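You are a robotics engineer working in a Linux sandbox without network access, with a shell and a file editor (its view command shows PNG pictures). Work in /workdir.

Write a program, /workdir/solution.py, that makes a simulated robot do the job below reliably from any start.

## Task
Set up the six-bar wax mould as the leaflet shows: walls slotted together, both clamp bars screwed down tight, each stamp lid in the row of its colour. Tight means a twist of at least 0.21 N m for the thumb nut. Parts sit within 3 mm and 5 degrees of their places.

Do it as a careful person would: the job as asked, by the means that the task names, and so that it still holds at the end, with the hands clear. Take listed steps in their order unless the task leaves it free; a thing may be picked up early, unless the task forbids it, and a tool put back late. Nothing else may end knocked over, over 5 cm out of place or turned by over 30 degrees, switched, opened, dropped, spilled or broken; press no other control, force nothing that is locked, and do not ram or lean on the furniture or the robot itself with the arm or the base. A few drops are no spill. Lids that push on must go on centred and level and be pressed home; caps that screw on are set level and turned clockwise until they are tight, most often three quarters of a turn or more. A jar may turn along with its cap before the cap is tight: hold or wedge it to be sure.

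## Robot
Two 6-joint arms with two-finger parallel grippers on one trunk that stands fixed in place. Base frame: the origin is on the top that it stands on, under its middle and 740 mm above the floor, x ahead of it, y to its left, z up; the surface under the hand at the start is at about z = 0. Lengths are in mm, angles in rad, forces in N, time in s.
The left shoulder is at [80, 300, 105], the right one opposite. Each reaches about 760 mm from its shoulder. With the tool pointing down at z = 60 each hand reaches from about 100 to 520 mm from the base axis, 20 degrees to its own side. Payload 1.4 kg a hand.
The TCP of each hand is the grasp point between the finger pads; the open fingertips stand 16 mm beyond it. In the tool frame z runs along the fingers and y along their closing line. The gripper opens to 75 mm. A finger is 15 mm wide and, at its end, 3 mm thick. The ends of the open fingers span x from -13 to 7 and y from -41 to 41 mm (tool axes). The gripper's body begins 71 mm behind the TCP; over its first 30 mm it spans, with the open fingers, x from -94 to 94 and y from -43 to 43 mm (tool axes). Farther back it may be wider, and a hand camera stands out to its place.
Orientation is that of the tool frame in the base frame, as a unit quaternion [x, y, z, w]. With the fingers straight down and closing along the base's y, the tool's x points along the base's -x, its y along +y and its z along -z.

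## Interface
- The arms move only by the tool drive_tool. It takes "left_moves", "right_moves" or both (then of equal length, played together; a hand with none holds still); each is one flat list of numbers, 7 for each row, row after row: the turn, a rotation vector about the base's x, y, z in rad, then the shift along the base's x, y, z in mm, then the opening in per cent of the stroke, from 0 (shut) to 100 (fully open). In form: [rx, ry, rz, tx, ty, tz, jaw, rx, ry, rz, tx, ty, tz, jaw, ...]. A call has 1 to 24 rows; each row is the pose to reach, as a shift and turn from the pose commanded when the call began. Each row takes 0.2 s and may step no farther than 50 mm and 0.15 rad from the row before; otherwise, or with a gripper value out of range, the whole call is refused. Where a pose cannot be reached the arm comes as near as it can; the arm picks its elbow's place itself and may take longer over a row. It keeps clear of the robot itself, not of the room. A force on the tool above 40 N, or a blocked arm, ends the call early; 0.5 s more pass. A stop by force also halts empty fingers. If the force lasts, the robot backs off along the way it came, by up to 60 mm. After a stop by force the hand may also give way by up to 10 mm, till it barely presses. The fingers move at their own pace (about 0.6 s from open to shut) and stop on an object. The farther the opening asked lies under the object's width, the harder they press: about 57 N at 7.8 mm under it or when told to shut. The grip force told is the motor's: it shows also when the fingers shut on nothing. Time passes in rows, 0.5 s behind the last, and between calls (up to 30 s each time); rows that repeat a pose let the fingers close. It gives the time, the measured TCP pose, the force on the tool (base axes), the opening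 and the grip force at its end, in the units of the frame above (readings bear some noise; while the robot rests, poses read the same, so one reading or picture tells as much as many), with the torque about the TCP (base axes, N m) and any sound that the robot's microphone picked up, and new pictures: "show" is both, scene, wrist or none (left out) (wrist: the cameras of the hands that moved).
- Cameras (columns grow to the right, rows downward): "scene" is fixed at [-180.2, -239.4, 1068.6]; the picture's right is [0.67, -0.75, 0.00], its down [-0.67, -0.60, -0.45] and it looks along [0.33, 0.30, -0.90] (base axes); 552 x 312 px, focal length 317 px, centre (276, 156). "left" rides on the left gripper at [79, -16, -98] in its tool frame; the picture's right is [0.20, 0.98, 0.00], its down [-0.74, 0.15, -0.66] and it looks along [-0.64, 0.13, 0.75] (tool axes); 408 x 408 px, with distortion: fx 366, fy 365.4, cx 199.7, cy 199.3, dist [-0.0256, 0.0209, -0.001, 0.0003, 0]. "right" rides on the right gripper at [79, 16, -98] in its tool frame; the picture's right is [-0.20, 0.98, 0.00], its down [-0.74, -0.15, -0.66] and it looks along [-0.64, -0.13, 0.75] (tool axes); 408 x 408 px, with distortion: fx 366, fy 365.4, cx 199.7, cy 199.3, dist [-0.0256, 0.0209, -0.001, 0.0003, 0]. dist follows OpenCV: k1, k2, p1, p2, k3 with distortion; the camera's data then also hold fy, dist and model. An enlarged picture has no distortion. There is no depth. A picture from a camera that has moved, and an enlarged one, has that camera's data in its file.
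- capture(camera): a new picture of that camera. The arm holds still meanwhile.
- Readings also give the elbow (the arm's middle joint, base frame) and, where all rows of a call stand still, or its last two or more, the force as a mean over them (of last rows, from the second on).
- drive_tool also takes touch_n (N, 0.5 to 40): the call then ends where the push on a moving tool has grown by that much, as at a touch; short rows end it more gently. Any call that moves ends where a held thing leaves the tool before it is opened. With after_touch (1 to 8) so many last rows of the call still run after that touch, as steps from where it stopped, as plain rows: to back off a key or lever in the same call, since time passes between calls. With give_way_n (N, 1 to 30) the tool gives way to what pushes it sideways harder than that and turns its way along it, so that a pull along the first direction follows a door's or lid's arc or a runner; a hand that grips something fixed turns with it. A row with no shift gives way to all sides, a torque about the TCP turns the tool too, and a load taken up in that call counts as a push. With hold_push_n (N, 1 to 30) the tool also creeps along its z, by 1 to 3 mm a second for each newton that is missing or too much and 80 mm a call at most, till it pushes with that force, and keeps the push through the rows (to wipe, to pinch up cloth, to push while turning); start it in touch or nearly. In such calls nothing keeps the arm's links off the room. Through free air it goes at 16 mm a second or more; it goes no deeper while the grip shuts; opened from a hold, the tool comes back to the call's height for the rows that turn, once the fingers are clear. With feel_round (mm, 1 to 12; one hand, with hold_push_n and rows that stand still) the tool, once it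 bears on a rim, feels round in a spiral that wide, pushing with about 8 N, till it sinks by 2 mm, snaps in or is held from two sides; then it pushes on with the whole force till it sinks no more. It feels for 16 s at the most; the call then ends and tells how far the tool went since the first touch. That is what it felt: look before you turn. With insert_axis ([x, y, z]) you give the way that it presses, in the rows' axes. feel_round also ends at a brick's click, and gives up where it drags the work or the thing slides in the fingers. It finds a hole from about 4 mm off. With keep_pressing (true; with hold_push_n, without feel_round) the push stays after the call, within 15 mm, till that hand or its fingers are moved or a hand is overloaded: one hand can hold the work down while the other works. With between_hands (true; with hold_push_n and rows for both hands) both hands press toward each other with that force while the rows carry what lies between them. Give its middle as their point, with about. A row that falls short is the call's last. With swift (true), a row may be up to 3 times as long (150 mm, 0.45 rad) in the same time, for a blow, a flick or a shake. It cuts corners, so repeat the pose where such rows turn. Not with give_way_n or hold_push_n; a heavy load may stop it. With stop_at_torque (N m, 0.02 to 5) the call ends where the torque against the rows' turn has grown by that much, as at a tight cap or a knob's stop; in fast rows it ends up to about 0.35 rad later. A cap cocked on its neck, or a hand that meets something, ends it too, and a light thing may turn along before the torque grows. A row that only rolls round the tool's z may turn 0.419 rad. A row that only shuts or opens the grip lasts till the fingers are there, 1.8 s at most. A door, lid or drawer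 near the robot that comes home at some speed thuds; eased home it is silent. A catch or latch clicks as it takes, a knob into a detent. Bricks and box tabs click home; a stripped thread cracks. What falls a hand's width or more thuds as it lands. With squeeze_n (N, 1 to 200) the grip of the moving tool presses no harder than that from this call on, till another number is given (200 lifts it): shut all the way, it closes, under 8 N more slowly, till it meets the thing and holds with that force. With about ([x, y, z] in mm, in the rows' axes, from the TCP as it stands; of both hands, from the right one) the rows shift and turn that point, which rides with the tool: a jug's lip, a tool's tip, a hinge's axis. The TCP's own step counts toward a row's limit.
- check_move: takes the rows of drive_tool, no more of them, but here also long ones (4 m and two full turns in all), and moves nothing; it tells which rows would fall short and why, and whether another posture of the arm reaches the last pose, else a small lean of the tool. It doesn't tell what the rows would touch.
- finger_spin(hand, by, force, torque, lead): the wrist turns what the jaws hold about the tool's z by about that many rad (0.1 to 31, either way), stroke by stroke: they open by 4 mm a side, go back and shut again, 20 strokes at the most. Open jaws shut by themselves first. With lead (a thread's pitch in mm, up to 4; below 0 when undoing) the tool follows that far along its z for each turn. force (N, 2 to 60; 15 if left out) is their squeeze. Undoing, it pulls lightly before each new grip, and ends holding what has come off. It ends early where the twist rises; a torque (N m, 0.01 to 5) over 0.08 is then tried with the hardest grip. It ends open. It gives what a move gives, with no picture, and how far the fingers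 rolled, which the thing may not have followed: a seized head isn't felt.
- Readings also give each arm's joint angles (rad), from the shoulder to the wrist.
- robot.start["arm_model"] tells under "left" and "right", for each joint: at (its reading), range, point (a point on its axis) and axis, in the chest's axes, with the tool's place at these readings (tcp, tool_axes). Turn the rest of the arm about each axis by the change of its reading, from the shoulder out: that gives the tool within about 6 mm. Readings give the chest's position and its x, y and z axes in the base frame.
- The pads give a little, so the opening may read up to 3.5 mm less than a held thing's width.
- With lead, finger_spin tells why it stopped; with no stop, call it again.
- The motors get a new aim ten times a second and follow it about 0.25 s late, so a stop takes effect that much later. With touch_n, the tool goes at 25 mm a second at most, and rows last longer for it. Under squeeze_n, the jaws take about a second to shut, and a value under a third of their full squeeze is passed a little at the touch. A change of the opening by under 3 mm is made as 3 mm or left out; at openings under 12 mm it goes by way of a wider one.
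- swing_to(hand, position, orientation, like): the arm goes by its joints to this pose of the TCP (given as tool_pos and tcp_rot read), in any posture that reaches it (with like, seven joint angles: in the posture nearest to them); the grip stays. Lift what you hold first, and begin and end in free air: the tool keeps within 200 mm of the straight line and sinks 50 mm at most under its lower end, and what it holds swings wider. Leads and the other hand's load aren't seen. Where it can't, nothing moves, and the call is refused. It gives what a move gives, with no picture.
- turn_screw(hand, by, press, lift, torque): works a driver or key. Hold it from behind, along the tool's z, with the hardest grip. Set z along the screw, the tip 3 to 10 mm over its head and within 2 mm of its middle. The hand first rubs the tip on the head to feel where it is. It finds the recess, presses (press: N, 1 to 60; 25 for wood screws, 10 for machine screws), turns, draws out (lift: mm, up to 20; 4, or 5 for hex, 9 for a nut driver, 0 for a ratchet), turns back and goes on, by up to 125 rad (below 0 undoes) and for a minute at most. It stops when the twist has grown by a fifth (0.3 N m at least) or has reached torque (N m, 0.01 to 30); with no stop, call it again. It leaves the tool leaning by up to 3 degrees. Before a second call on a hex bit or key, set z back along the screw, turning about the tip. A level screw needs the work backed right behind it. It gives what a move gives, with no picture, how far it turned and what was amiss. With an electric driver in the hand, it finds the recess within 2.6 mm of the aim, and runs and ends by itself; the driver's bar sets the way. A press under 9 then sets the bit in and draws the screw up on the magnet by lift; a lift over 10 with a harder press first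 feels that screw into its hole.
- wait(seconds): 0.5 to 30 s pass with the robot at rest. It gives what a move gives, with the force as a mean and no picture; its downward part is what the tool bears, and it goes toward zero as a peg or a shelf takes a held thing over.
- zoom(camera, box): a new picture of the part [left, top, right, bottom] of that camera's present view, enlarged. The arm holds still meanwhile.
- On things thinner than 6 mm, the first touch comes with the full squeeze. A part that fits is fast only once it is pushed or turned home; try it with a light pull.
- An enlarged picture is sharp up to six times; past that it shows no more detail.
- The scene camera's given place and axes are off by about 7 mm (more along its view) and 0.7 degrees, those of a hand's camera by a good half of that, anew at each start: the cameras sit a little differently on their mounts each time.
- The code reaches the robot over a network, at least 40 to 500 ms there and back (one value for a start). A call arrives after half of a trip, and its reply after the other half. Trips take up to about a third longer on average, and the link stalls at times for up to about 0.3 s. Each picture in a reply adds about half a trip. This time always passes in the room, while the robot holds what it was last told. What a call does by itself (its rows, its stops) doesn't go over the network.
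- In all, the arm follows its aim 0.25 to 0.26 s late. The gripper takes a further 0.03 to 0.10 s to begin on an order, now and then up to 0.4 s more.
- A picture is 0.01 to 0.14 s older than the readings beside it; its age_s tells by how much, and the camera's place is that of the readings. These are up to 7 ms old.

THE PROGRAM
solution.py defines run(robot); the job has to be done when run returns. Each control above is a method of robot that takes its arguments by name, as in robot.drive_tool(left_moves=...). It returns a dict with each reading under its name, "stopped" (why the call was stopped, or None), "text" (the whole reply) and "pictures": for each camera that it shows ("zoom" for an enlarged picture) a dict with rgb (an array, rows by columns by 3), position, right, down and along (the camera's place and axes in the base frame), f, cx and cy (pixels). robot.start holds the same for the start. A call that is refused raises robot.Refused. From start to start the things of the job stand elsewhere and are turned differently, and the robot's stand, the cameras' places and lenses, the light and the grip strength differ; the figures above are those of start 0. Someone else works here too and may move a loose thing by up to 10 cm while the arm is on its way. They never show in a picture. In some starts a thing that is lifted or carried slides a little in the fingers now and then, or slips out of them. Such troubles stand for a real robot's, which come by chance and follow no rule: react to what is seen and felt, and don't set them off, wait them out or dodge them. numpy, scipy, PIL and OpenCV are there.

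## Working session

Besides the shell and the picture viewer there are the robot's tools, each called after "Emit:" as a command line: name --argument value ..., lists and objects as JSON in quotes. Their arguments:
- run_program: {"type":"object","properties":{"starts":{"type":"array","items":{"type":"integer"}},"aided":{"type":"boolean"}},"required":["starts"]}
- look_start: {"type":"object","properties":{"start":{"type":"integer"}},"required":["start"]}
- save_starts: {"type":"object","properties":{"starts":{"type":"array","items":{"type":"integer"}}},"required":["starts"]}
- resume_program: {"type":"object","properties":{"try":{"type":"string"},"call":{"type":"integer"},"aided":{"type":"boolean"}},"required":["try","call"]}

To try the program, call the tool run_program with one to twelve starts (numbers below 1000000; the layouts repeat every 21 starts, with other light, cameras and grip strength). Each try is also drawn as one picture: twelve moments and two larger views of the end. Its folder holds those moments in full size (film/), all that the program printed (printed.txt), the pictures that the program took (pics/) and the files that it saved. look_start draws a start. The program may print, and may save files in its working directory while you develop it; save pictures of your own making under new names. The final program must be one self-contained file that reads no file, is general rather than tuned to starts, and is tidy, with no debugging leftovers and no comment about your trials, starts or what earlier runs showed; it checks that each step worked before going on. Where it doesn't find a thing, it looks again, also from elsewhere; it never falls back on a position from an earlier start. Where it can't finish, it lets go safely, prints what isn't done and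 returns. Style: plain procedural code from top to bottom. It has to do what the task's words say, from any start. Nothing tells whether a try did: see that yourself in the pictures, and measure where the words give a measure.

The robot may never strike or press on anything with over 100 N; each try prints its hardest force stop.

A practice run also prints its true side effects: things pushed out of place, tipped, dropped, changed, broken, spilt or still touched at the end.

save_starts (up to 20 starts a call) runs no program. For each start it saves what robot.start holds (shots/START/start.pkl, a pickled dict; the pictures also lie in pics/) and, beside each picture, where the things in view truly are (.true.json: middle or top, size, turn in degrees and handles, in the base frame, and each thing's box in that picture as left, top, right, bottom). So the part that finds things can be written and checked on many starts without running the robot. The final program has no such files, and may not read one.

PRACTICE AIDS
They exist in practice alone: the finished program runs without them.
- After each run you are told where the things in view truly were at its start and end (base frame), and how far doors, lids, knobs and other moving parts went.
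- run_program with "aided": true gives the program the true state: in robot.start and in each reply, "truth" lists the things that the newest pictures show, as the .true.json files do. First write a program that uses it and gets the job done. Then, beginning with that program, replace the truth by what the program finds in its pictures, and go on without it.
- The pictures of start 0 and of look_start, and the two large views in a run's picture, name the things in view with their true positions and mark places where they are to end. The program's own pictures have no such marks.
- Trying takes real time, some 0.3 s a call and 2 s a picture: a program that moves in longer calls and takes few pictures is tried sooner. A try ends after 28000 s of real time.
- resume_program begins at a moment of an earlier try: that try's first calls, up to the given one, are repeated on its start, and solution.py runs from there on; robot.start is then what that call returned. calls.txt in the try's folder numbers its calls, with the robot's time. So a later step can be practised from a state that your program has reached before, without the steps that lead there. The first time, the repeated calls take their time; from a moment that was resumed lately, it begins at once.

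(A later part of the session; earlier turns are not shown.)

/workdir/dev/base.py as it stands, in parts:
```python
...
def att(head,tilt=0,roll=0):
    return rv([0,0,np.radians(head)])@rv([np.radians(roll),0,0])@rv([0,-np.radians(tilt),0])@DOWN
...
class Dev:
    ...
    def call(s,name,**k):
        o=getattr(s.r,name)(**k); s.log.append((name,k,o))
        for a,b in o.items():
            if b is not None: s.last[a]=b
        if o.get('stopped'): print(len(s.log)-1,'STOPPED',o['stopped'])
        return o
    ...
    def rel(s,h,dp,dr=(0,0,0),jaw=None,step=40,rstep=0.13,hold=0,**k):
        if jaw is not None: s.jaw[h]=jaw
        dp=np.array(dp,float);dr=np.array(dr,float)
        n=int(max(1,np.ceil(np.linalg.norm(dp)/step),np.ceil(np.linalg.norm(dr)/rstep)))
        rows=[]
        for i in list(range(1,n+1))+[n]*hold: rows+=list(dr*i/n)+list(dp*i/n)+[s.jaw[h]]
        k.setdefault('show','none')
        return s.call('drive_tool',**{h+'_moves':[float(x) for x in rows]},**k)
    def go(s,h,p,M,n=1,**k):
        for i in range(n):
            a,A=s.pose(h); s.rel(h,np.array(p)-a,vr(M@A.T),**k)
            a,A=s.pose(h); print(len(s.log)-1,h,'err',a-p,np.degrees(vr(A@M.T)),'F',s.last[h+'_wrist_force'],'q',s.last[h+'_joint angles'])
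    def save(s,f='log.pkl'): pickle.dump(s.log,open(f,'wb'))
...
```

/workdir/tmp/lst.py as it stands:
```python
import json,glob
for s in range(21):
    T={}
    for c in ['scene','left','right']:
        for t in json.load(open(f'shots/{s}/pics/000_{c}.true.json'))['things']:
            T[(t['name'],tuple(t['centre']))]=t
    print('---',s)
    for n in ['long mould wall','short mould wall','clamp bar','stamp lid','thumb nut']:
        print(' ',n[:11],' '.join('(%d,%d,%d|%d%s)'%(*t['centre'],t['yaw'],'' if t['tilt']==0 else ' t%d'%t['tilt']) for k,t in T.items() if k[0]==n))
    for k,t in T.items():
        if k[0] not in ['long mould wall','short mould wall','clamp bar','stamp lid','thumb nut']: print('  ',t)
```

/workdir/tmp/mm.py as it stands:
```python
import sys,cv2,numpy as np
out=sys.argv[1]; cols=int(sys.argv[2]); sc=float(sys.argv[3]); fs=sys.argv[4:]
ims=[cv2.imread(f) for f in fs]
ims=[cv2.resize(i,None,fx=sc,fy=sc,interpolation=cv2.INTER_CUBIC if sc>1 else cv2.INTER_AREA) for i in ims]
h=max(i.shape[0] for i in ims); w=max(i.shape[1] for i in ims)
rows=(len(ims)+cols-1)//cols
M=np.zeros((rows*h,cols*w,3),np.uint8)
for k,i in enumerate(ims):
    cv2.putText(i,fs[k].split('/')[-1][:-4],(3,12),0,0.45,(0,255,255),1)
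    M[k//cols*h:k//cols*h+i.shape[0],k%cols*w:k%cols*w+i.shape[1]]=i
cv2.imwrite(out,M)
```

View /workdir/tmp/a.png

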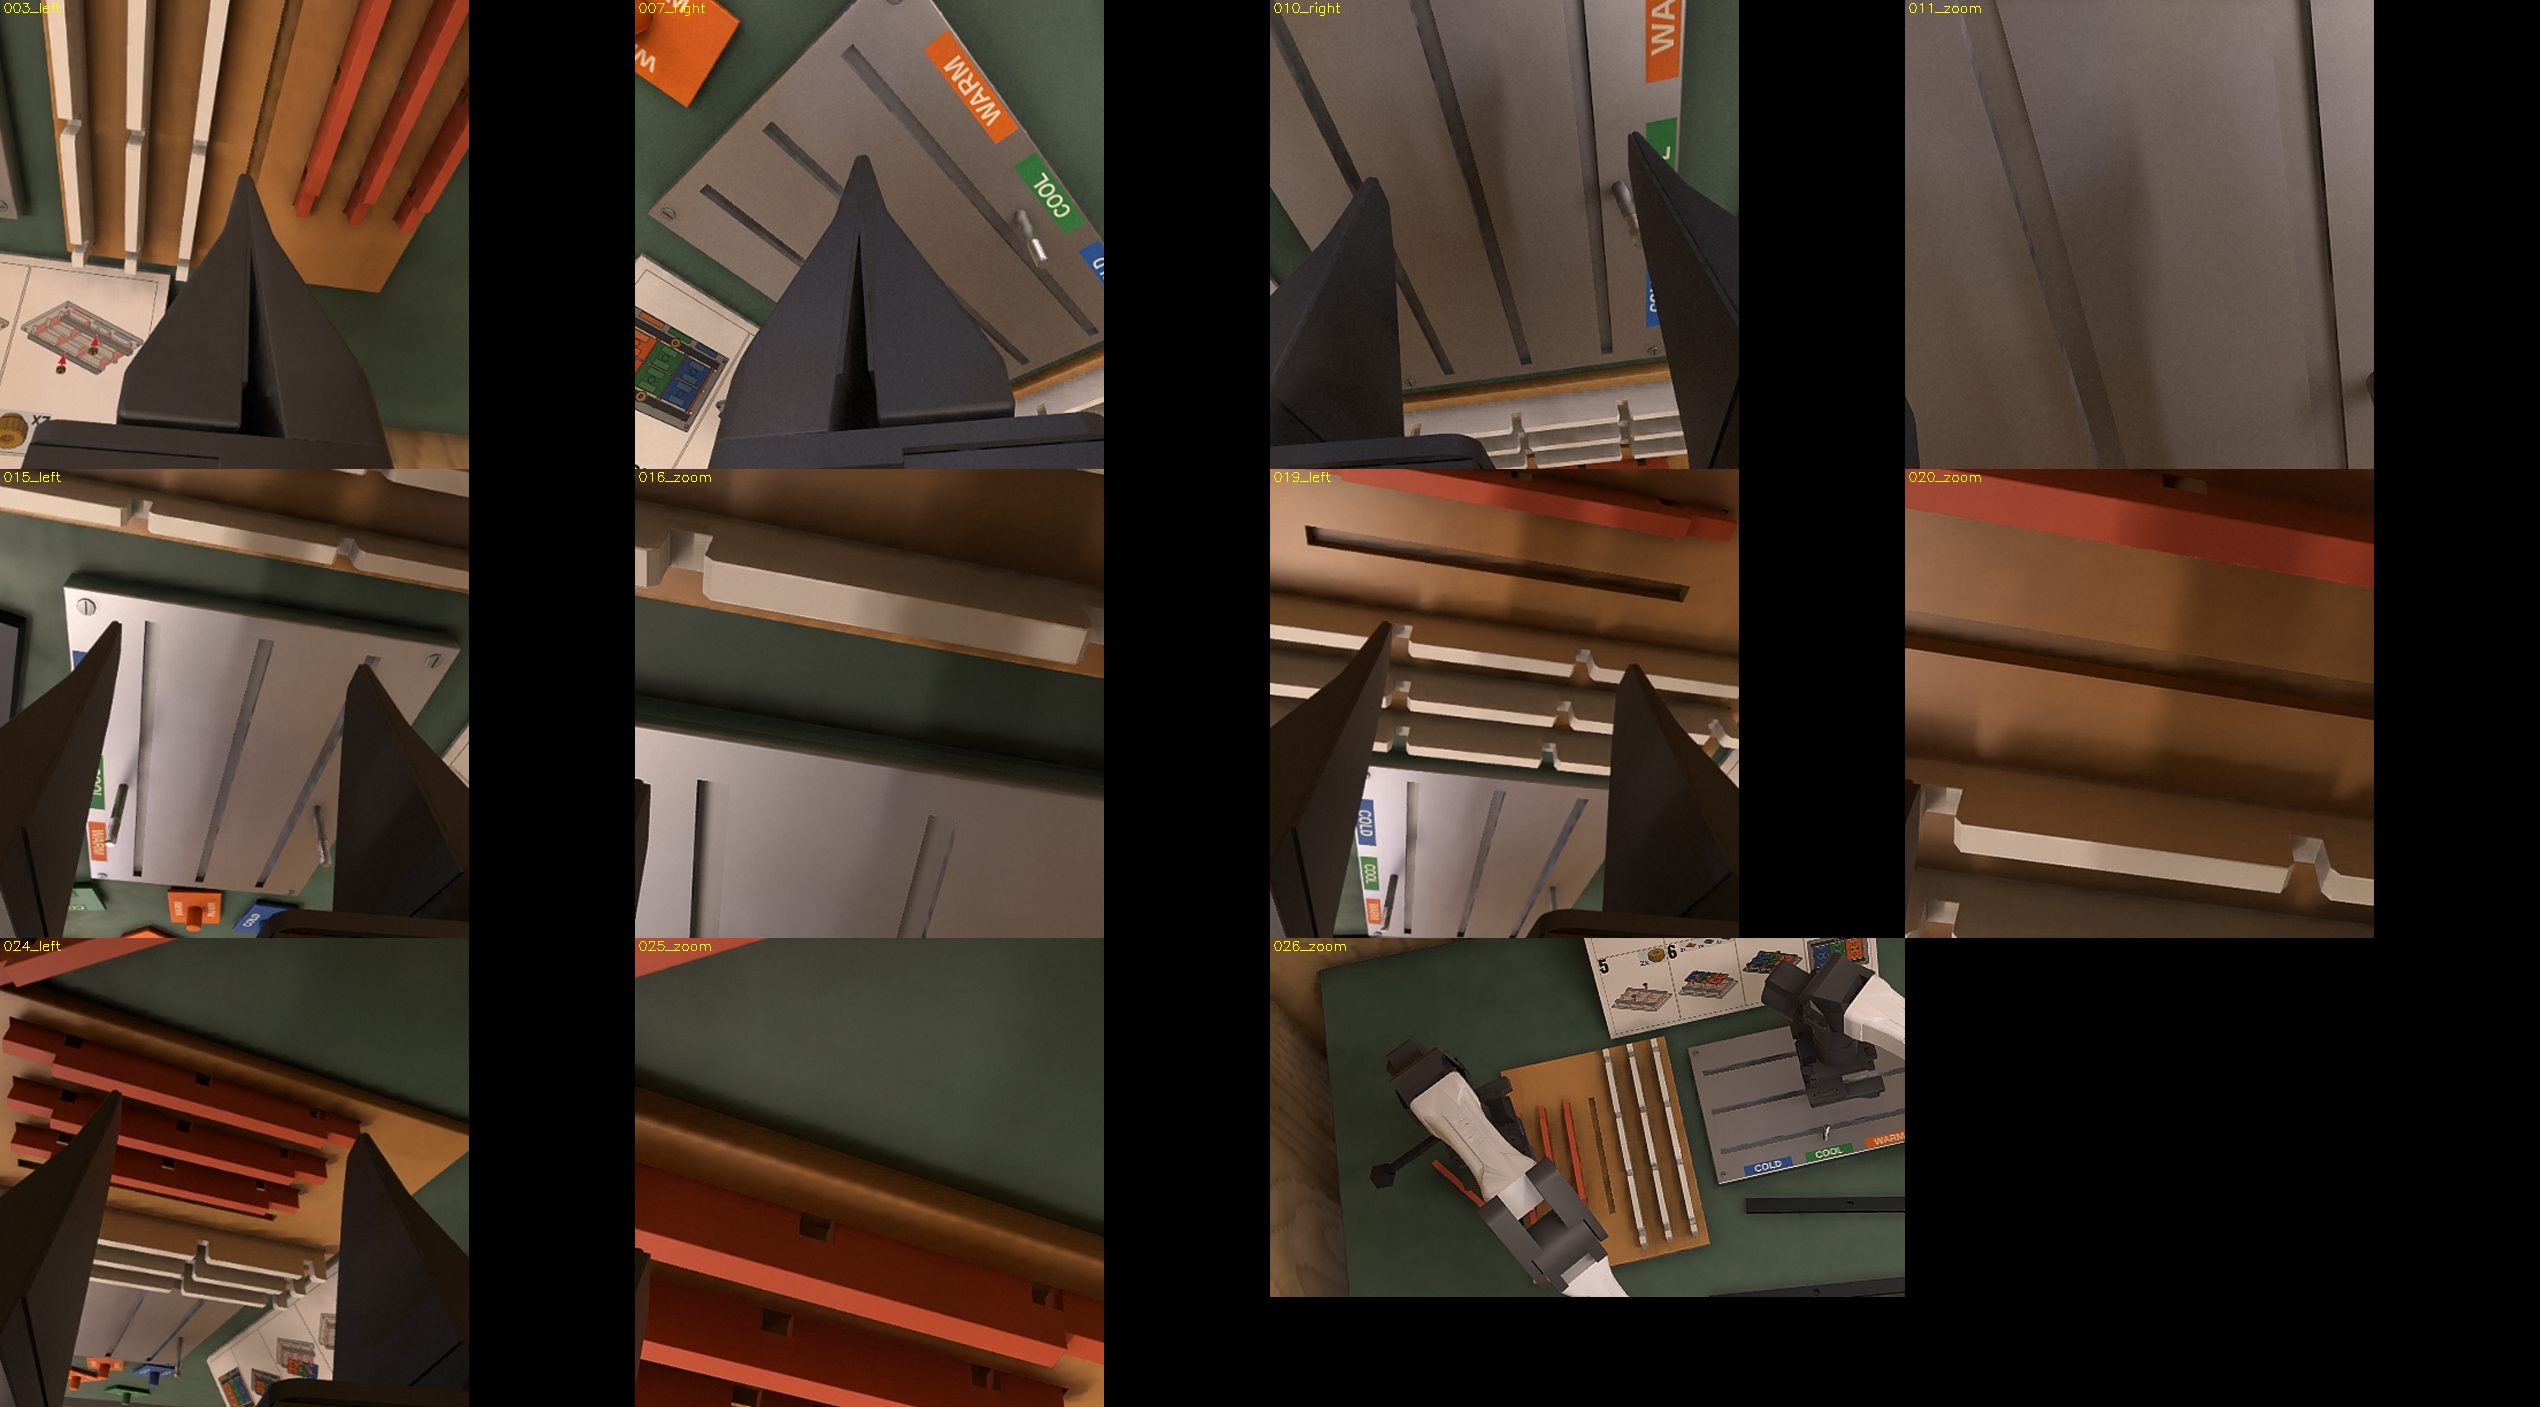

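```bash
cd /workdir; cat > solution.py <<'E'
import sys,os; sys.path.insert(0,'/workdir/dev')
from base import *
def proj(p,X):
    d=np.array(X)-p['position']; z=d@p['along']
    return np.array([p['cx']+p['f']*(d@p['right'])/z,p['cy']+p['f']*(d@p['down'])/z])
def run(robot):
    d=Dev(robot)
    def zoomat(cam,X,w):
        u,v=proj(P,X); u=np.clip(u,w,408-w); v=np.clip(v,w,408-w)
        d.call('zoom',camera=cam,box=[int(u-w),int(v-w),int(u-w)+2*w,int(v-w)+2*w])
    try:
        d.go('right',[330,-170,150],att(90,30),n=1,jaw=100)
        d.go('right',[330,-150,130],att(90,50),n=2,jaw=100)
        for (y,z,L) in ((212,28,151),(356,24,89)):
            d.go('left',[376,y,90],att(0,10),n=2,jaw=35)
            d.call('capture',camera='left')
            d.go('left',[376,y,z+5],att(0,10),n=2,jaw=35)
            d.call('capture',camera='left')
            d.rel('left',[0,0,0],jaw=0,hold=3)
            print(d.last['left_opening'],d.last['left_grasp_force'])
            d.call('capture',camera='left')
            d.rel('left',[0,0,90])
            d.go('left',[330,20,150],att(0,10),n=2)
            d.call('capture',camera='left')
            o=d.call('capture',camera='right'); P=o['pictures']['right']
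            c=[t for t in o['truth'] if t['centre'][2]>80][0]; print(c)
            for k in (-.8,-.3,.3,.8):
                zoomat('right',np.array(c['centre'])+[k*L,0,0],50)
            d.call('zoom',camera='scene',box=[230,110,350,220])
            d.go('left',[376,y,150],att(0,10),n=1)
            d.go('left',[376,y,70],att(0,10),n=2)
            d.rel('left',[0,0,z+5-70],touch_n=6)
            d.rel('left',[0,0,0],jaw=35,hold=2)
            d.rel('left',[0,0,80])
    finally: d.save()
E
```

```text
(no output)
```

Emit:
run_program --starts '[11]' --aided true

```text
start 11: the program ran to its end; ended at 47 s after 51 calls; force stops 0; side effects: none; picture: runs/006_start11/film.png
truly, at the start (base frame, mm): long mould wall middle [376.0, 212.0, 21.0], turned 0.0 degrees; long mould wall middle [376.0, 248.0, 21.0], turned 0.0 degrees; long mould wall middle [376.0, 284.0, 21.0], turned 0.0 degrees; short mould wall middle [346.0, 503.0, 14.0], turned -144.0 degrees; short mould wall middle [376.0, 356.0, 18.0], turned 0.0 degrees; short mould wall middle [376.0, 392.0, 18.0], turned 0.0 degrees; short mould wall middle [376.0, 428.0, 18.0], turned 0.0 degrees; clamp bar middle [109.0, 67.0, 6.0], turned -98.0 degrees; clamp bar middle [221.0, -10.0, 6.0], turned -103.0 degrees; stamp lid middle [498.0, -257.0, 16.0], turned -98.0 degrees; stamp lid middle [244.0, -432.0, 16.0], turned 156.0 degrees; stamp lid middle [486.0, -500.0, 16.0], turned -20.0 degrees; stamp lid middle [254.0, -243.0, 16.0], turned 14.0 degrees; stamp lid middle [407.0, -236.0, 16.0], turned -82.0 degrees; stamp lid middle [368.0, -369.0, 16.0], turned -42.0 degrees; thumb nut middle [116.0, -184.0, 9.0], turned 134.0 degrees
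truly, at the end (base frame, mm): long mould wall middle [377.0, 213.0, 28.0], turned -2.0 degrees; long mould wall middle [376.0, 248.0, 21.0], turned 0.0 degrees; long mould wall middle [376.0, 284.0, 21.0], turned 0.0 degrees; short mould wall middle [346.0, 503.0, 14.0], turned -144.0 degrees; short mould wall middle [375.0, 356.0, 18.0], turned 0.0 degrees; short mould wall middle [376.0, 392.0, 18.0], turned 0.0 degrees; short mould wall middle [376.0, 428.0, 18.0], turned 0.0 degrees; clamp bar middle [109.0, 67.0, 6.0], turned -98.0 degrees; clamp bar middle [221.0, -10.0, 6.0], turned -103.0 degrees; stamp lid middle [498.0, -257.0, 16.0], turned -98.0 degrees; stamp lid middle [486.0, -500.0, 16.0], turned -20.0 degrees; stamp lid middle [254.0, -243.0, 16.0], turned 14.0 degrees; stamp lid middle [407.0, -236.0, 16.0], turned -82.0 degrees; stamp lid middle [368.0, -369.0, 16.0], turned -42.0 degrees; thumb nut middle [116.0, -184.0, 9.0], turned 134.0 degrees; thumb nut middle [235.0, -318.0, 9.0], turned 122.0 degrees
.5] [-0.12 -1.25  0.1 ] F [-0.4, 0.8, 2.6] q [0.265, 0.244, 0.0, 1.866, 0.843, 1.62, 0.264]
8 left err [-0.6  0.  -1.6] [0.08 0.02 0.35] F [-2.3, 0.8, 1.1] q [0.262, 0.274, 0.0, 1.874, 0.826, 1.618, 0.262]
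7.7 53.1
13 left err [0.  2.8 9.6] [-0.15 -0.67 -0.93] F [-6.4, 6.9, -6.3] q [0.775, 0.478, 0.0, 1.072, 1.454, 1.696, 0.75]
14 left err [ 1.1 -0.8  4. ] [-0.13 -0.78  0.22] F [1.1, -0.2, 0.6] q [0.78, 0.487, 0.0, 1.08, 1.436, 1.702, 0.777]
{'name': 'long mould wall', 'centre': [333.0, 22.0, 141.0], 'size': [302.0, 8.0, 34.0], 'yaw': -1.0, 'tilt': 1, 'foot_top_z': [123.0, 160.0]}
22 left err [  2.3  -1.2 -11.7] [1.12 0.94 0.33] F [5.8, -2.3, 0.8] q [0.269, 0.253, 0.0, 1.471, 1.271, 1.634, 0.267]
23 left err [-1.4 -2.3  3.1] [-0.35  0.13  0.08] F [1.9, -0.8, -0.3] q [0.265, 0.23, 0.0, 1.758, 0.983, 1.611, 0.264]
24 left err [-0.7  0.1  0.1] [-0.2  -0.1  -0.36] F [-0.7, -1.5, -0.2] q [0.258, 0.23, 0.0, 1.77, 0.97, 1.611, 0.25]
25 STOPPED stopped in row 1 (left hand): the force on the tool changed by as much as was asked; the commanded pose now lies on the row's line, as far along as the tool got
28 left err [ 1.   1.8 11.8] [ 0.08 -1.48  0.35] F [1.8, 0.3, 1.8] q [-0.175, 0.175, 0.0, 1.71, 1.058, 1.539, -0.166]
29 left err [-0.3  0.5 -1.3] [-0.25  0.36  0.21] F [0.9, 0.2, 2.3] q [-0.171, 0.204, 0.0, 1.728, 1.044, 1.539, -0.164]
31 left err [3.7 0.8 1.1] [ 0.   -0.55  0.  ] F [-0.1, 0.1, 2.5] q [-0.169, 0.257, 0.0, 1.902, 0.803, 1.541, -0.166]
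32 left err [ 1.3  0.3 -0.8] [-0.12 -0.1   0.1 ] F [-2.7, 1.0, 2.4] q [-0.169, 0.257, 0.0, 1.911, 0.801, 1.539, -0.166]
7.7 52.8
37 left err [-1.   0.   3.8] [-0.15 -0.78 -0.93] F [-5.1, 6.4, -5.2] q [0.784, 0.475, 0.0, 1.1, 1.428, 1.698, 0.757]
38 left err [ 0.5 -0.6  0.5] [ 0.03 -0.44 -0.34] F [-3.3, 3.1, -2.9] q [0.78, 0.489, 0.0, 1.093, 1.431, 1.698, 0.764]
{'name': 'short mould wall', 'centre': [328.0, 21.0, 138.0], 'size': [178.0, 8.0, 28.0], 'yaw': -2.0, 'tilt': 1, 'foot_top_z': [123.0, 153.0]}
46 left err [ 0.3  0.4 -0.6] [0.73 0.02 0.87] F [-3.1, -1.8, -1.5] q [-0.162, 0.199, 0.0, 1.494, 1.274, 1.559, -0.147]
47 left err [3.3 0.9 5.3] [ 0.45 -0.55  0.15] F [2.7, -1.3, 1.5] q [-0.166, 0.209, 0.0, 1.775, 0.974, 1.548, -0.162]
48 left err [-0.9 -0.5 -0.6] [-0.09  0.24 -0.24] F [0.8, 0.2, 2.4] q [-0.168, 0.211, 0.0, 1.798, 0.965, 1.539, -0.169]
49 STOPPED stopped in row 2 (left hand): the force on the tool changed by as much as was asked; the commanded pose now lies on the row's line, as far along as the tool got
```

```bash
cd /workdir; ls runs/006_start11/pics/*.png | xargs -n1 basename | tr '\n' ' '; python3 tmp/mm.py tmp/a.png 4 1 $(ls runs/006_start11/pics/*.png | sed -n 4,12p);  python3 tmp/mm.py tmp/b.png 3 1 $(ls runs/006_start11/pics/*.png | sed -n 18,23p)
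```

```text
000_left.png 000_right.png 000_scene.png 007_left.png 010_left.png 013_left.png 017_left.png 018_right.png 019_zoom.png 020_zoom.png 021_zoom.png 023_zoom.png 024_zoom.png 034_left.png 038_left.png 040_left.png 045_left.png 046_right.png 047_zoom.png 048_zoom.png 049_zoom.png 050_zoom.png 051_zoom.png 
```

View /workdir/tmp/a.png

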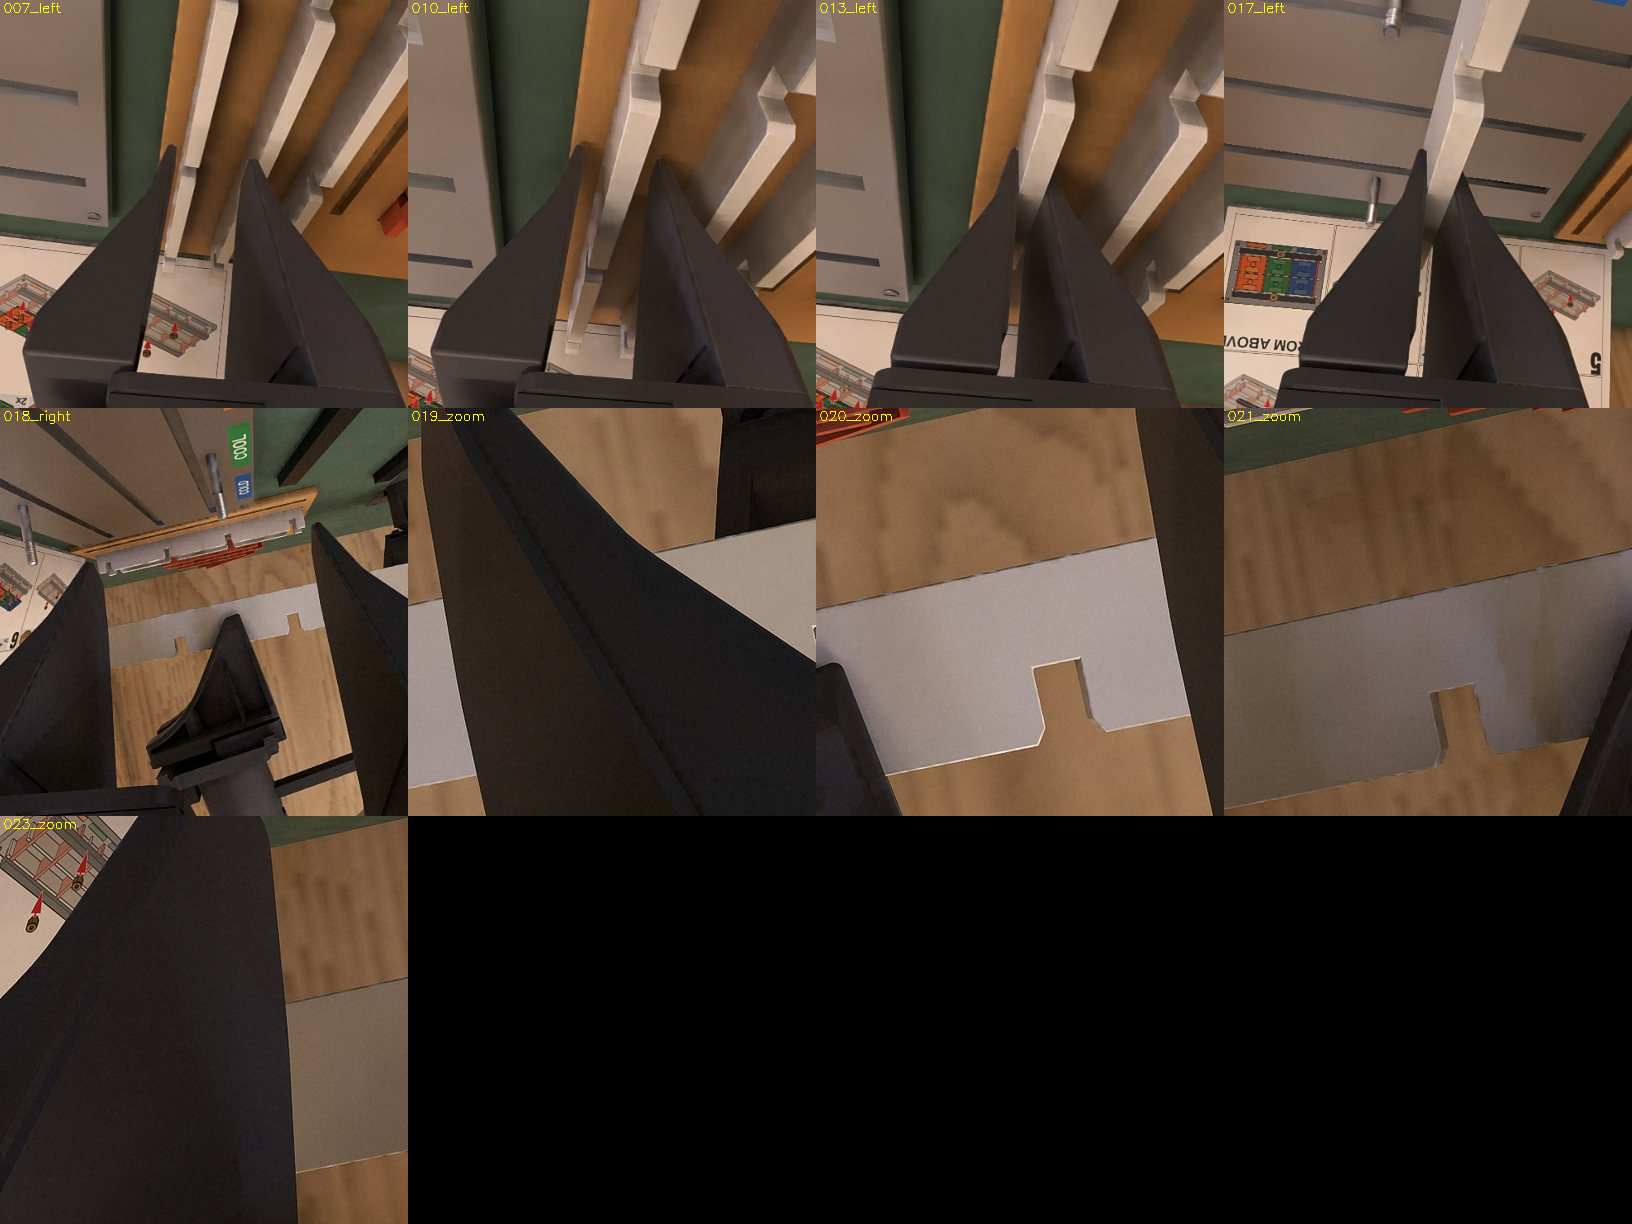

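View /workdir/tmp/b.png

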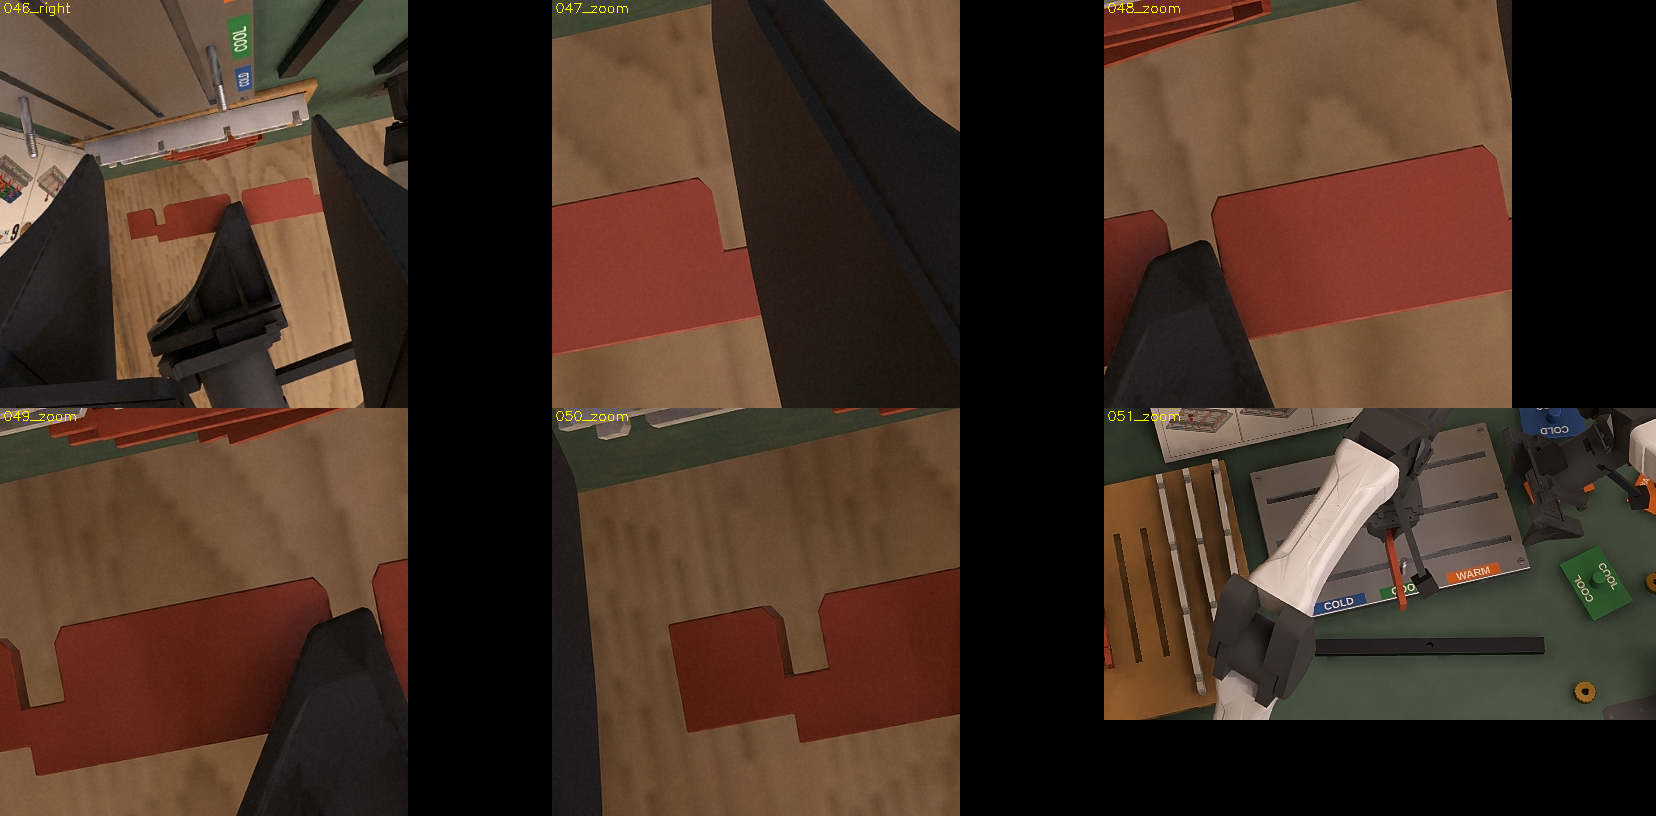

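```bash
cd /workdir; cat > solution.py <<'E'
import sys,os; sys.path.insert(0,'/workdir/dev')
from base import *
def proj(p,X):
    d=np.array(X)-p['position']; z=d@p['along']
    return np.array([p['cx']+p['f']*(d@p['right'])/z,p['cy']+p['f']*(d@p['down'])/z])
def run(robot):
    d=Dev(robot)
    def zoomat(cam,X,w):
        u,v=proj(P,X); u=np.clip(u,w,408-w); v=np.clip(v,w,408-w)
        d.call('zoom',camera=cam,box=[int(u-w),int(v-w),int(u-w)+2*w,int(v-w)+2*w])
    try:
        d.go('left',[330,170,150],att(-90,30),n=1,jaw=100)
        d.go('left',[330,150,90],att(-90,50),n=2,jaw=100)
        for (x,y,z,hd,jaw) in ((254,-243,24,14,60),(235,-318,13,0,70)):
            d.go('right',[x,y,90],att(hd,0),n=2,jaw=jaw)
            d.call('capture',camera='right')
            d.go('right',[x,y,z+3],att(hd,0),n=3)
            d.call('capture',camera='right')
            d.rel('right',[0,0,0],jaw=0,hold=3)
            print(d.last['right_opening'],d.last['right_grasp_force'])
            d.call('capture',camera='right')
            d.rel('right',[0,0,100])
            d.go('right',[330,-20,125],att(0,0),n=2)
            o=d.call('capture',camera='left'); P=o['pictures']['left']
            c=[t for t in o['truth'] if t['centre'][2]>80][0]; print(c)
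            zoomat('left',np.array(c['centre']),70 if z>20 else 35)
            d.go('right',[330,-20,125],att(90,0),n=2)
            o=d.call('capture',camera='left'); P=o['pictures']['left']
            c=[t for t in o['truth'] if t['centre'][2]>80][0]; print(c)
            zoomat('left',np.array(c['centre']),60 if z>20 else 35)
            d.go('right',[x,y,125],att(hd,0),n=1)
            d.go('right',[x,y,z+12],att(hd,0),n=2)
            d.rel('right',[0,0,-12],touch_n=6)
            d.rel('right',[0,0,0],jaw=jaw,hold=2)
            d.rel('right',[0,0,90])
        d.go('left',[345,90,70],att(-90,40),n=2,jaw=100)
        o=d.call('capture',camera='left'); P=o['pictures']['left']
        zoomat('left',[322,0,40],60)
        zoomat('left',[322,0,60],34)
    finally: d.save()
E
```

```text
(no output)
```

Emit:
run_program --starts '[11]' --aided true

```text
start 11: the program crashed; ended at 43 s after 40 calls; force stops 0; side effects: none; picture: runs/007_start11/film.png
truly, at the start (base frame, mm): long mould wall middle [376.0, 212.0, 21.0], turned 0.0 degrees; long mould wall middle [376.0, 248.0, 21.0], turned 0.0 degrees; long mould wall middle [376.0, 284.0, 21.0], turned 0.0 degrees; short mould wall middle [346.0, 503.0, 14.0], turned -144.0 degrees; short mould wall middle [376.0, 356.0, 18.0], turned 0.0 degrees; short mould wall middle [376.0, 392.0, 18.0], turned 0.0 degrees; short mould wall middle [376.0, 428.0, 18.0], turned 0.0 degrees; clamp bar middle [109.0, 67.0, 6.0], turned -98.0 degrees; clamp bar middle [221.0, -10.0, 6.0], turned -103.0 degrees; stamp lid middle [498.0, -257.0, 16.0], turned -98.0 degrees; stamp lid middle [244.0, -432.0, 16.0], turned 156.0 degrees; stamp lid middle [486.0, -500.0, 16.0], turned -20.0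 degrees; stamp lid middle [254.0, -243.0, 16.0], turned 14.0 degrees; stamp lid middle [407.0, -236.0, 16.0], turned -82.0 degrees; stamp lid middle [368.0, -369.0, 16.0], turned -42.0 degrees; thumb nut middle [116.0, -184.0, 9.0], turned 134.0 degrees
truly, at the end (base frame, mm): long mould wall middle [376.0, 212.0, 21.0], turned 0.0 degrees; long mould wall middle [376.0, 248.0, 21.0], turned 0.0 degrees; short mould wall middle [346.0, 503.0, 14.0], turned -144.0 degrees; short mould wall middle [376.0, 356.0, 18.0], turned 0.0 degrees; short mould wall middle [376.0, 392.0, 18.0], turned 0.0 degrees; short mould wall middle [376.0, 428.0, 18.0], turned 0.0 degrees; clamp bar middle [109.0, 67.0, 6.0], turned -98.0 degrees; clamp bar middle [221.0, -10.0, 6.0], turned -103.0 degrees; stamp lid middle [498.0, -257.0, 16.0], turned -98.0 degrees; stamp lid middle [244.0, -432.0, 16.0], turned 156.0 degrees; stamp lid middle [486.0, -500.0, 16.0], turned -20.0 degrees; stamp lid middle [256.0, -250.0, 16.0], turned 12.0 degrees; stamp lid middle [407.0, -236.0, 16.0], turned -82.0 degrees; stamp lid middle [368.0, -369.0, 16.0], turned -42.0 degrees; thumb nut middle [116.0, -184.0, 9.0], turned 134.0 degrees; thumb nut middle [170.0, -305.0, 9.0], turned 121.0 degrees
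, -4.5] q [0.723, 0.59, 0.0, 1.026, 1.501, 1.574, 0.726]
15 right err [ 2.9  1.8 -1.8] [ 0.11 -0.46  0.  ] F [-0.2, -1.3, -2.1] q [0.728, 0.623, 0.0, 1.011, 1.499, 1.574, 0.728]
{'name': 'stamp lid', 'centre': [340.0, -29.0, 109.0], 'size': [87.0, 60.0, 32.0], 'yaw': -1.0, 'tilt': 4, 'foot_top_z': [90.0, 128.0]}
18 right err [-2.2 -0.9 -7.5] [-1.3  -0.32 -0.81] F [1.1, 1.9, 0.0] q [0.885, 0.623, 0.0, 1.04, 1.494, 1.588, -0.672]
19 right err [0.9 2.3 0. ] [ 0.08 -0.89  0.32] F [4.2, 6.4, 0.4] q [0.883, 0.621, 0.0, 1.009, 1.503, 1.583, -0.693]
{'name': 'stamp lid', 'centre': [336.0, -28.0, 112.0], 'size': [87.0, 60.0, 32.0], 'yaw': 89.0, 'tilt': 1, 'foot_top_z': [95.0, 128.0]}
22 right err [-0.4  0.3  5.7] [-0.09 -0.24  1.4 ] F [5.1, 1.4, 1.9] q [0.286, -0.103, 0.0, 1.901, 1.34, 1.574, 0.019]
23 right err [ 0.2 -2.5  3.3] [ 0.08 -0.68 -0.33] F [2.1, 0.0, 1.3] q [0.269, -0.051, 0.0, 2.22, 0.96, 1.573, 0.03]
24 right err [-1.8 -0.9 -0.9] [-0.16  0.33 -0.33] F [-1.7, -1.6, 1.3] q [0.276, -0.035, 0.0, 2.225, 0.956, 1.571, 0.038]
25 STOPPED stopped in row 1 (right hand): the force on the tool changed by as much as was asked; the commanded pose now lies on the row's line, as far along as the tool got
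28 right err [1.  1.6 5.6] [ 0.   -0.34 -0.11] F [3.8, 0.7, 2.0] q [-0.075, -0.195, 0.0, 2.117, 1.215, 1.571, -0.073]
29 right err [-0.8 -0.1  0.8] [ 0.11 -0.34 -0.34] F [3.6, 1.4, 1.7] q [-0.086, -0.199, 0.0, 2.14, 1.196, 1.569, -0.079]
31 right err [-0.1  0.1  2.7] [-0.11 -0.92 -0.23] F [0.4, 0.0, 1.5] q [-0.082, -0.124, 0.0, 2.374, 0.876, 1.571, -0.077]
32 right err [-1.2 -0.2  0.7] [ 0.11 -0.11  0.  ] F [-3.1, 0.3, 3.7] q [-0.086, -0.108, 0.0, 2.372, 0.876, 1.569, -0.084]
33 right err [-0.9  0.1  0.5] [ 0.11 -0.11  0.  ] F [-2.8, 0.8, 4.8] q [-0.084, -0.106, 0.0, 2.372, 0.876, 1.569, -0.084]
0.0 37.6
38 right err [6.2 0.9 5.8] [ 1.03 -1.6   0.34] F [-5.7, -7.4, -4.3] q [0.723, 0.609, 0.0, 0.998, 1.501, 1.576, 0.717]
39 right err [3.8 2.5 3. ] [ 0.57 -1.15 -0.11] F [1.0, 0.9, 0.5] q [0.728, 0.614, 0.0, 1.005, 1.501, 1.576, 0.73]
Traceback (most recent call last):
  File "solution.py", line 25, in run
    c=[t for t in o['truth'] if t['centre'][2]>80][0]; print(c)
      ~~~~~~~~~~~~~~~~~~~~~~~~~~~~~~~~~~~~~~~~~~~~^^^
IndexError: list index out of range
```

```bash
cd /workdir; grep -v ' err ' runs/007_start11/printed.txt | cut -c1-200; python3 tmp/mm.py tmp/a.png 6 0.75 $(ls runs/007_start11/pics/*.png | sed -n 4,30p); sed -i 's/range(21)/[21,22,23,34,39]/' tmp/lst.py; python3 tmp/lst.py
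```

```text
16.8 53.0
{'name': 'stamp lid', 'centre': [340.0, -29.0, 109.0], 'size': [87.0, 60.0, 32.0], 'yaw': -1.0, 'tilt': 4, 'foot_top_z': [90.0, 128.0]}
{'name': 'stamp lid', 'centre': [336.0, -28.0, 112.0], 'size': [87.0, 60.0, 32.0], 'yaw': 89.0, 'tilt': 1, 'foot_top_z': [95.0, 128.0]}
25 STOPPED stopped in row 1 (right hand): the force on the tool changed by as much as was asked; the commanded pose now lies on the row's line, as far along as the tool got
0.0 37.6
Traceback (most recent call last):
  File "solution.py", line 25, in run
    c=[t for t in o['truth'] if t['centre'][2]>80][0]; print(c)
      ~~~~~~~~~~~~~~~~~~~~~~~~~~~~~~~~~~~~~~~~~~~~^^^
IndexError: list index out of range
--- 21
  long mould  (376,412,21|0) (376,448,21|0) (376,484,21|0)
  short mould (195,479,14|90) (524,248,14|-86) (376,592,18|0) (425,728,14|-38)
  clamp bar (207,194,6|-92) (254,187,6|-90)
  stamp lid (465,-47,16|-87) (120,108,16|-74) (308,-273,16|102) (71,-137,16|-152) (339,-57,16|-62) (576,-173,16|-131)
  thumb nut (417,-143,9|167)
--- 22
  long mould  (376,212,21|0) (376,248,21|0) (376,284,21|0)
  short mould (376,320,18|0) (376,356,18|0) (304,490,14|-155) (376,428,18|0)
  clamp bar (113,40,6|97) (225,31,6|-88)
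  stamp lid (485,-266,16|-89) (441,-428,16|63) (221,-476,16|85) (175,-173,16|-11) (405,-294,16|-95) (582,-349,16|72)
  thumb nut (230,-260,9|-27)
--- 23
  long mould  (376,412,21|0) (376,448,21|0) (376,484,21|0)
  short mould (376,520,18|0) (334,374,14|-178) (468,714,14|32) (376,628,18|0)
  clamp bar (162,313,6|98) (251,155,6|101)
  stamp lid (281,-281,16|-79) (141,-92,16|75) (296,-135,16|2) (468,-89,16|-26) (405,-217,16|-66)
  thumb nut (365,-62,9|174) (109,72,9|-163)
--- 34
  long mould  (326,362,21|0) (326,398,21|0) (326,434,21|0)
  short mould (326,470,18|0) (326,506,18|0) (326,542,18|0) (170,633,14|-143)
  clamp bar (148,162,6|-86) (205,172,6|-90)
  stamp lid (458,-129,16|146) (37,-125,16|135) (333,-358,16|-166) (336,-100,16|179) (199,-122,16|-151) (467,-300,16|15)
  thumb nut (130,-25,9|-113)
--- 39
  long mould  (376,512,21|0) (376,548,21|0) (376,584,21|0)
  short mould (376,620,18|0) (464,842,14|131) (376,692,18|0) (376,728,18|0)
  clamp bar (126,467,6|-175) (254,237,6|95)
  stamp lid (511,-16,16|6) (231,-161,16|-156) (353,-154,16|-73) (230,-13,16|-38) (134,126,16|-109) (644,-59,16|139)
  thumb nut (339,25,9|130)
```

View /workdir/tmp/a.png

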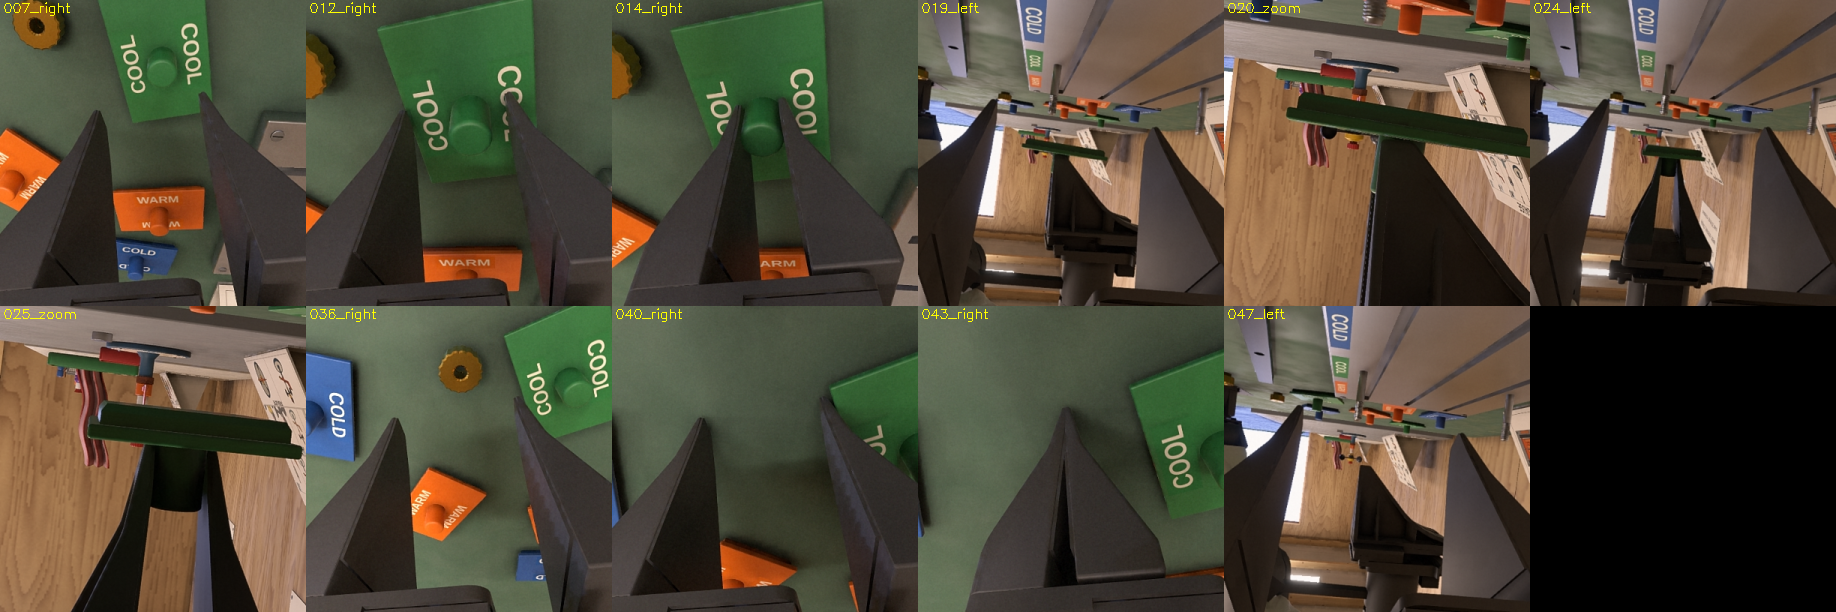

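```bash
cd /workdir; cat > solution.py <<'E'
import sys,os; sys.path.insert(0,'/workdir/dev')
from base import *
def proj(p,X):
    d=np.array(X)-p['position']; z=d@p['along']
    return np.array([p['cx']+p['f']*(d@p['right'])/z,p['cy']+p['f']*(d@p['down'])/z])
def run(robot):
    d=Dev(robot)
    def zoomat(cam,X,w):
        u,v=proj(P,X); u=np.clip(u,w,408-w); v=np.clip(v,w,408-w)
        d.call('zoom',camera=cam,box=[int(u-w),int(v-w),int(u-w)+2*w,int(v-w)+2*w])
    try:
        d.go('left',[330,170,150],att(-90,30),n=1,jaw=100)
        d.go('left',[330,150,90],att(-90,50),n=2,jaw=100)
        for (x,y,z,hd,jaw) in ((116,-184,10,50,70),):
            d.go('right',[x+100,y-40,110],att(hd/2,0),n=1,jaw=jaw)
            d.go('right',[x,y,70],att(hd,0),n=2,jaw=jaw)
            d.call('capture',camera='right')
            d.go('right',[x,y,z+3],att(hd,0),n=3)
            d.call('capture',camera='right')
            d.rel('right',[0,0,0],jaw=0,hold=3)
            print(d.last['right_opening'],d.last['right_grasp_force'])
            d.call('capture',camera='right')
            d.call('zoom',camera='right',box=[120,80,280,240])
            d.rel('right',[0,0,100])
            d.go('right',[330,-20,135],att(90,0),n=2)
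            o=d.call('capture',camera='left'); P=o['pictures']['left']
            for c in [t for t in o['truth'] if t['centre'][2]>80]:
                print(c)
                zoomat('left',np.array(c['centre']),50)
        d.go('right',[330,-220,135],att(30,0),n=1)
        d.go('left',[345,70,70],att(-90,40),n=2,jaw=100)
        o=d.call('capture',camera='left'); P=o['pictures']['left']
        zoomat('left',[322,0,40],70)
        zoomat('left',[322,0,60],40)
        d.go('left',[221,40,80],att(-90,0),n=2,jaw=100)
        o=d.call('capture',camera='left'); P=o['pictures']['left']
        zoomat('left',[221,-10,12],60)
        for box in ([240,110,300,150],[290,110,345,150],[240,150,300,190],[290,145,345,185],[240,110,345,190]):
            d.call('zoom',camera='scene',box=box)
    finally: d.save()
E
```

```text
(no output)
```

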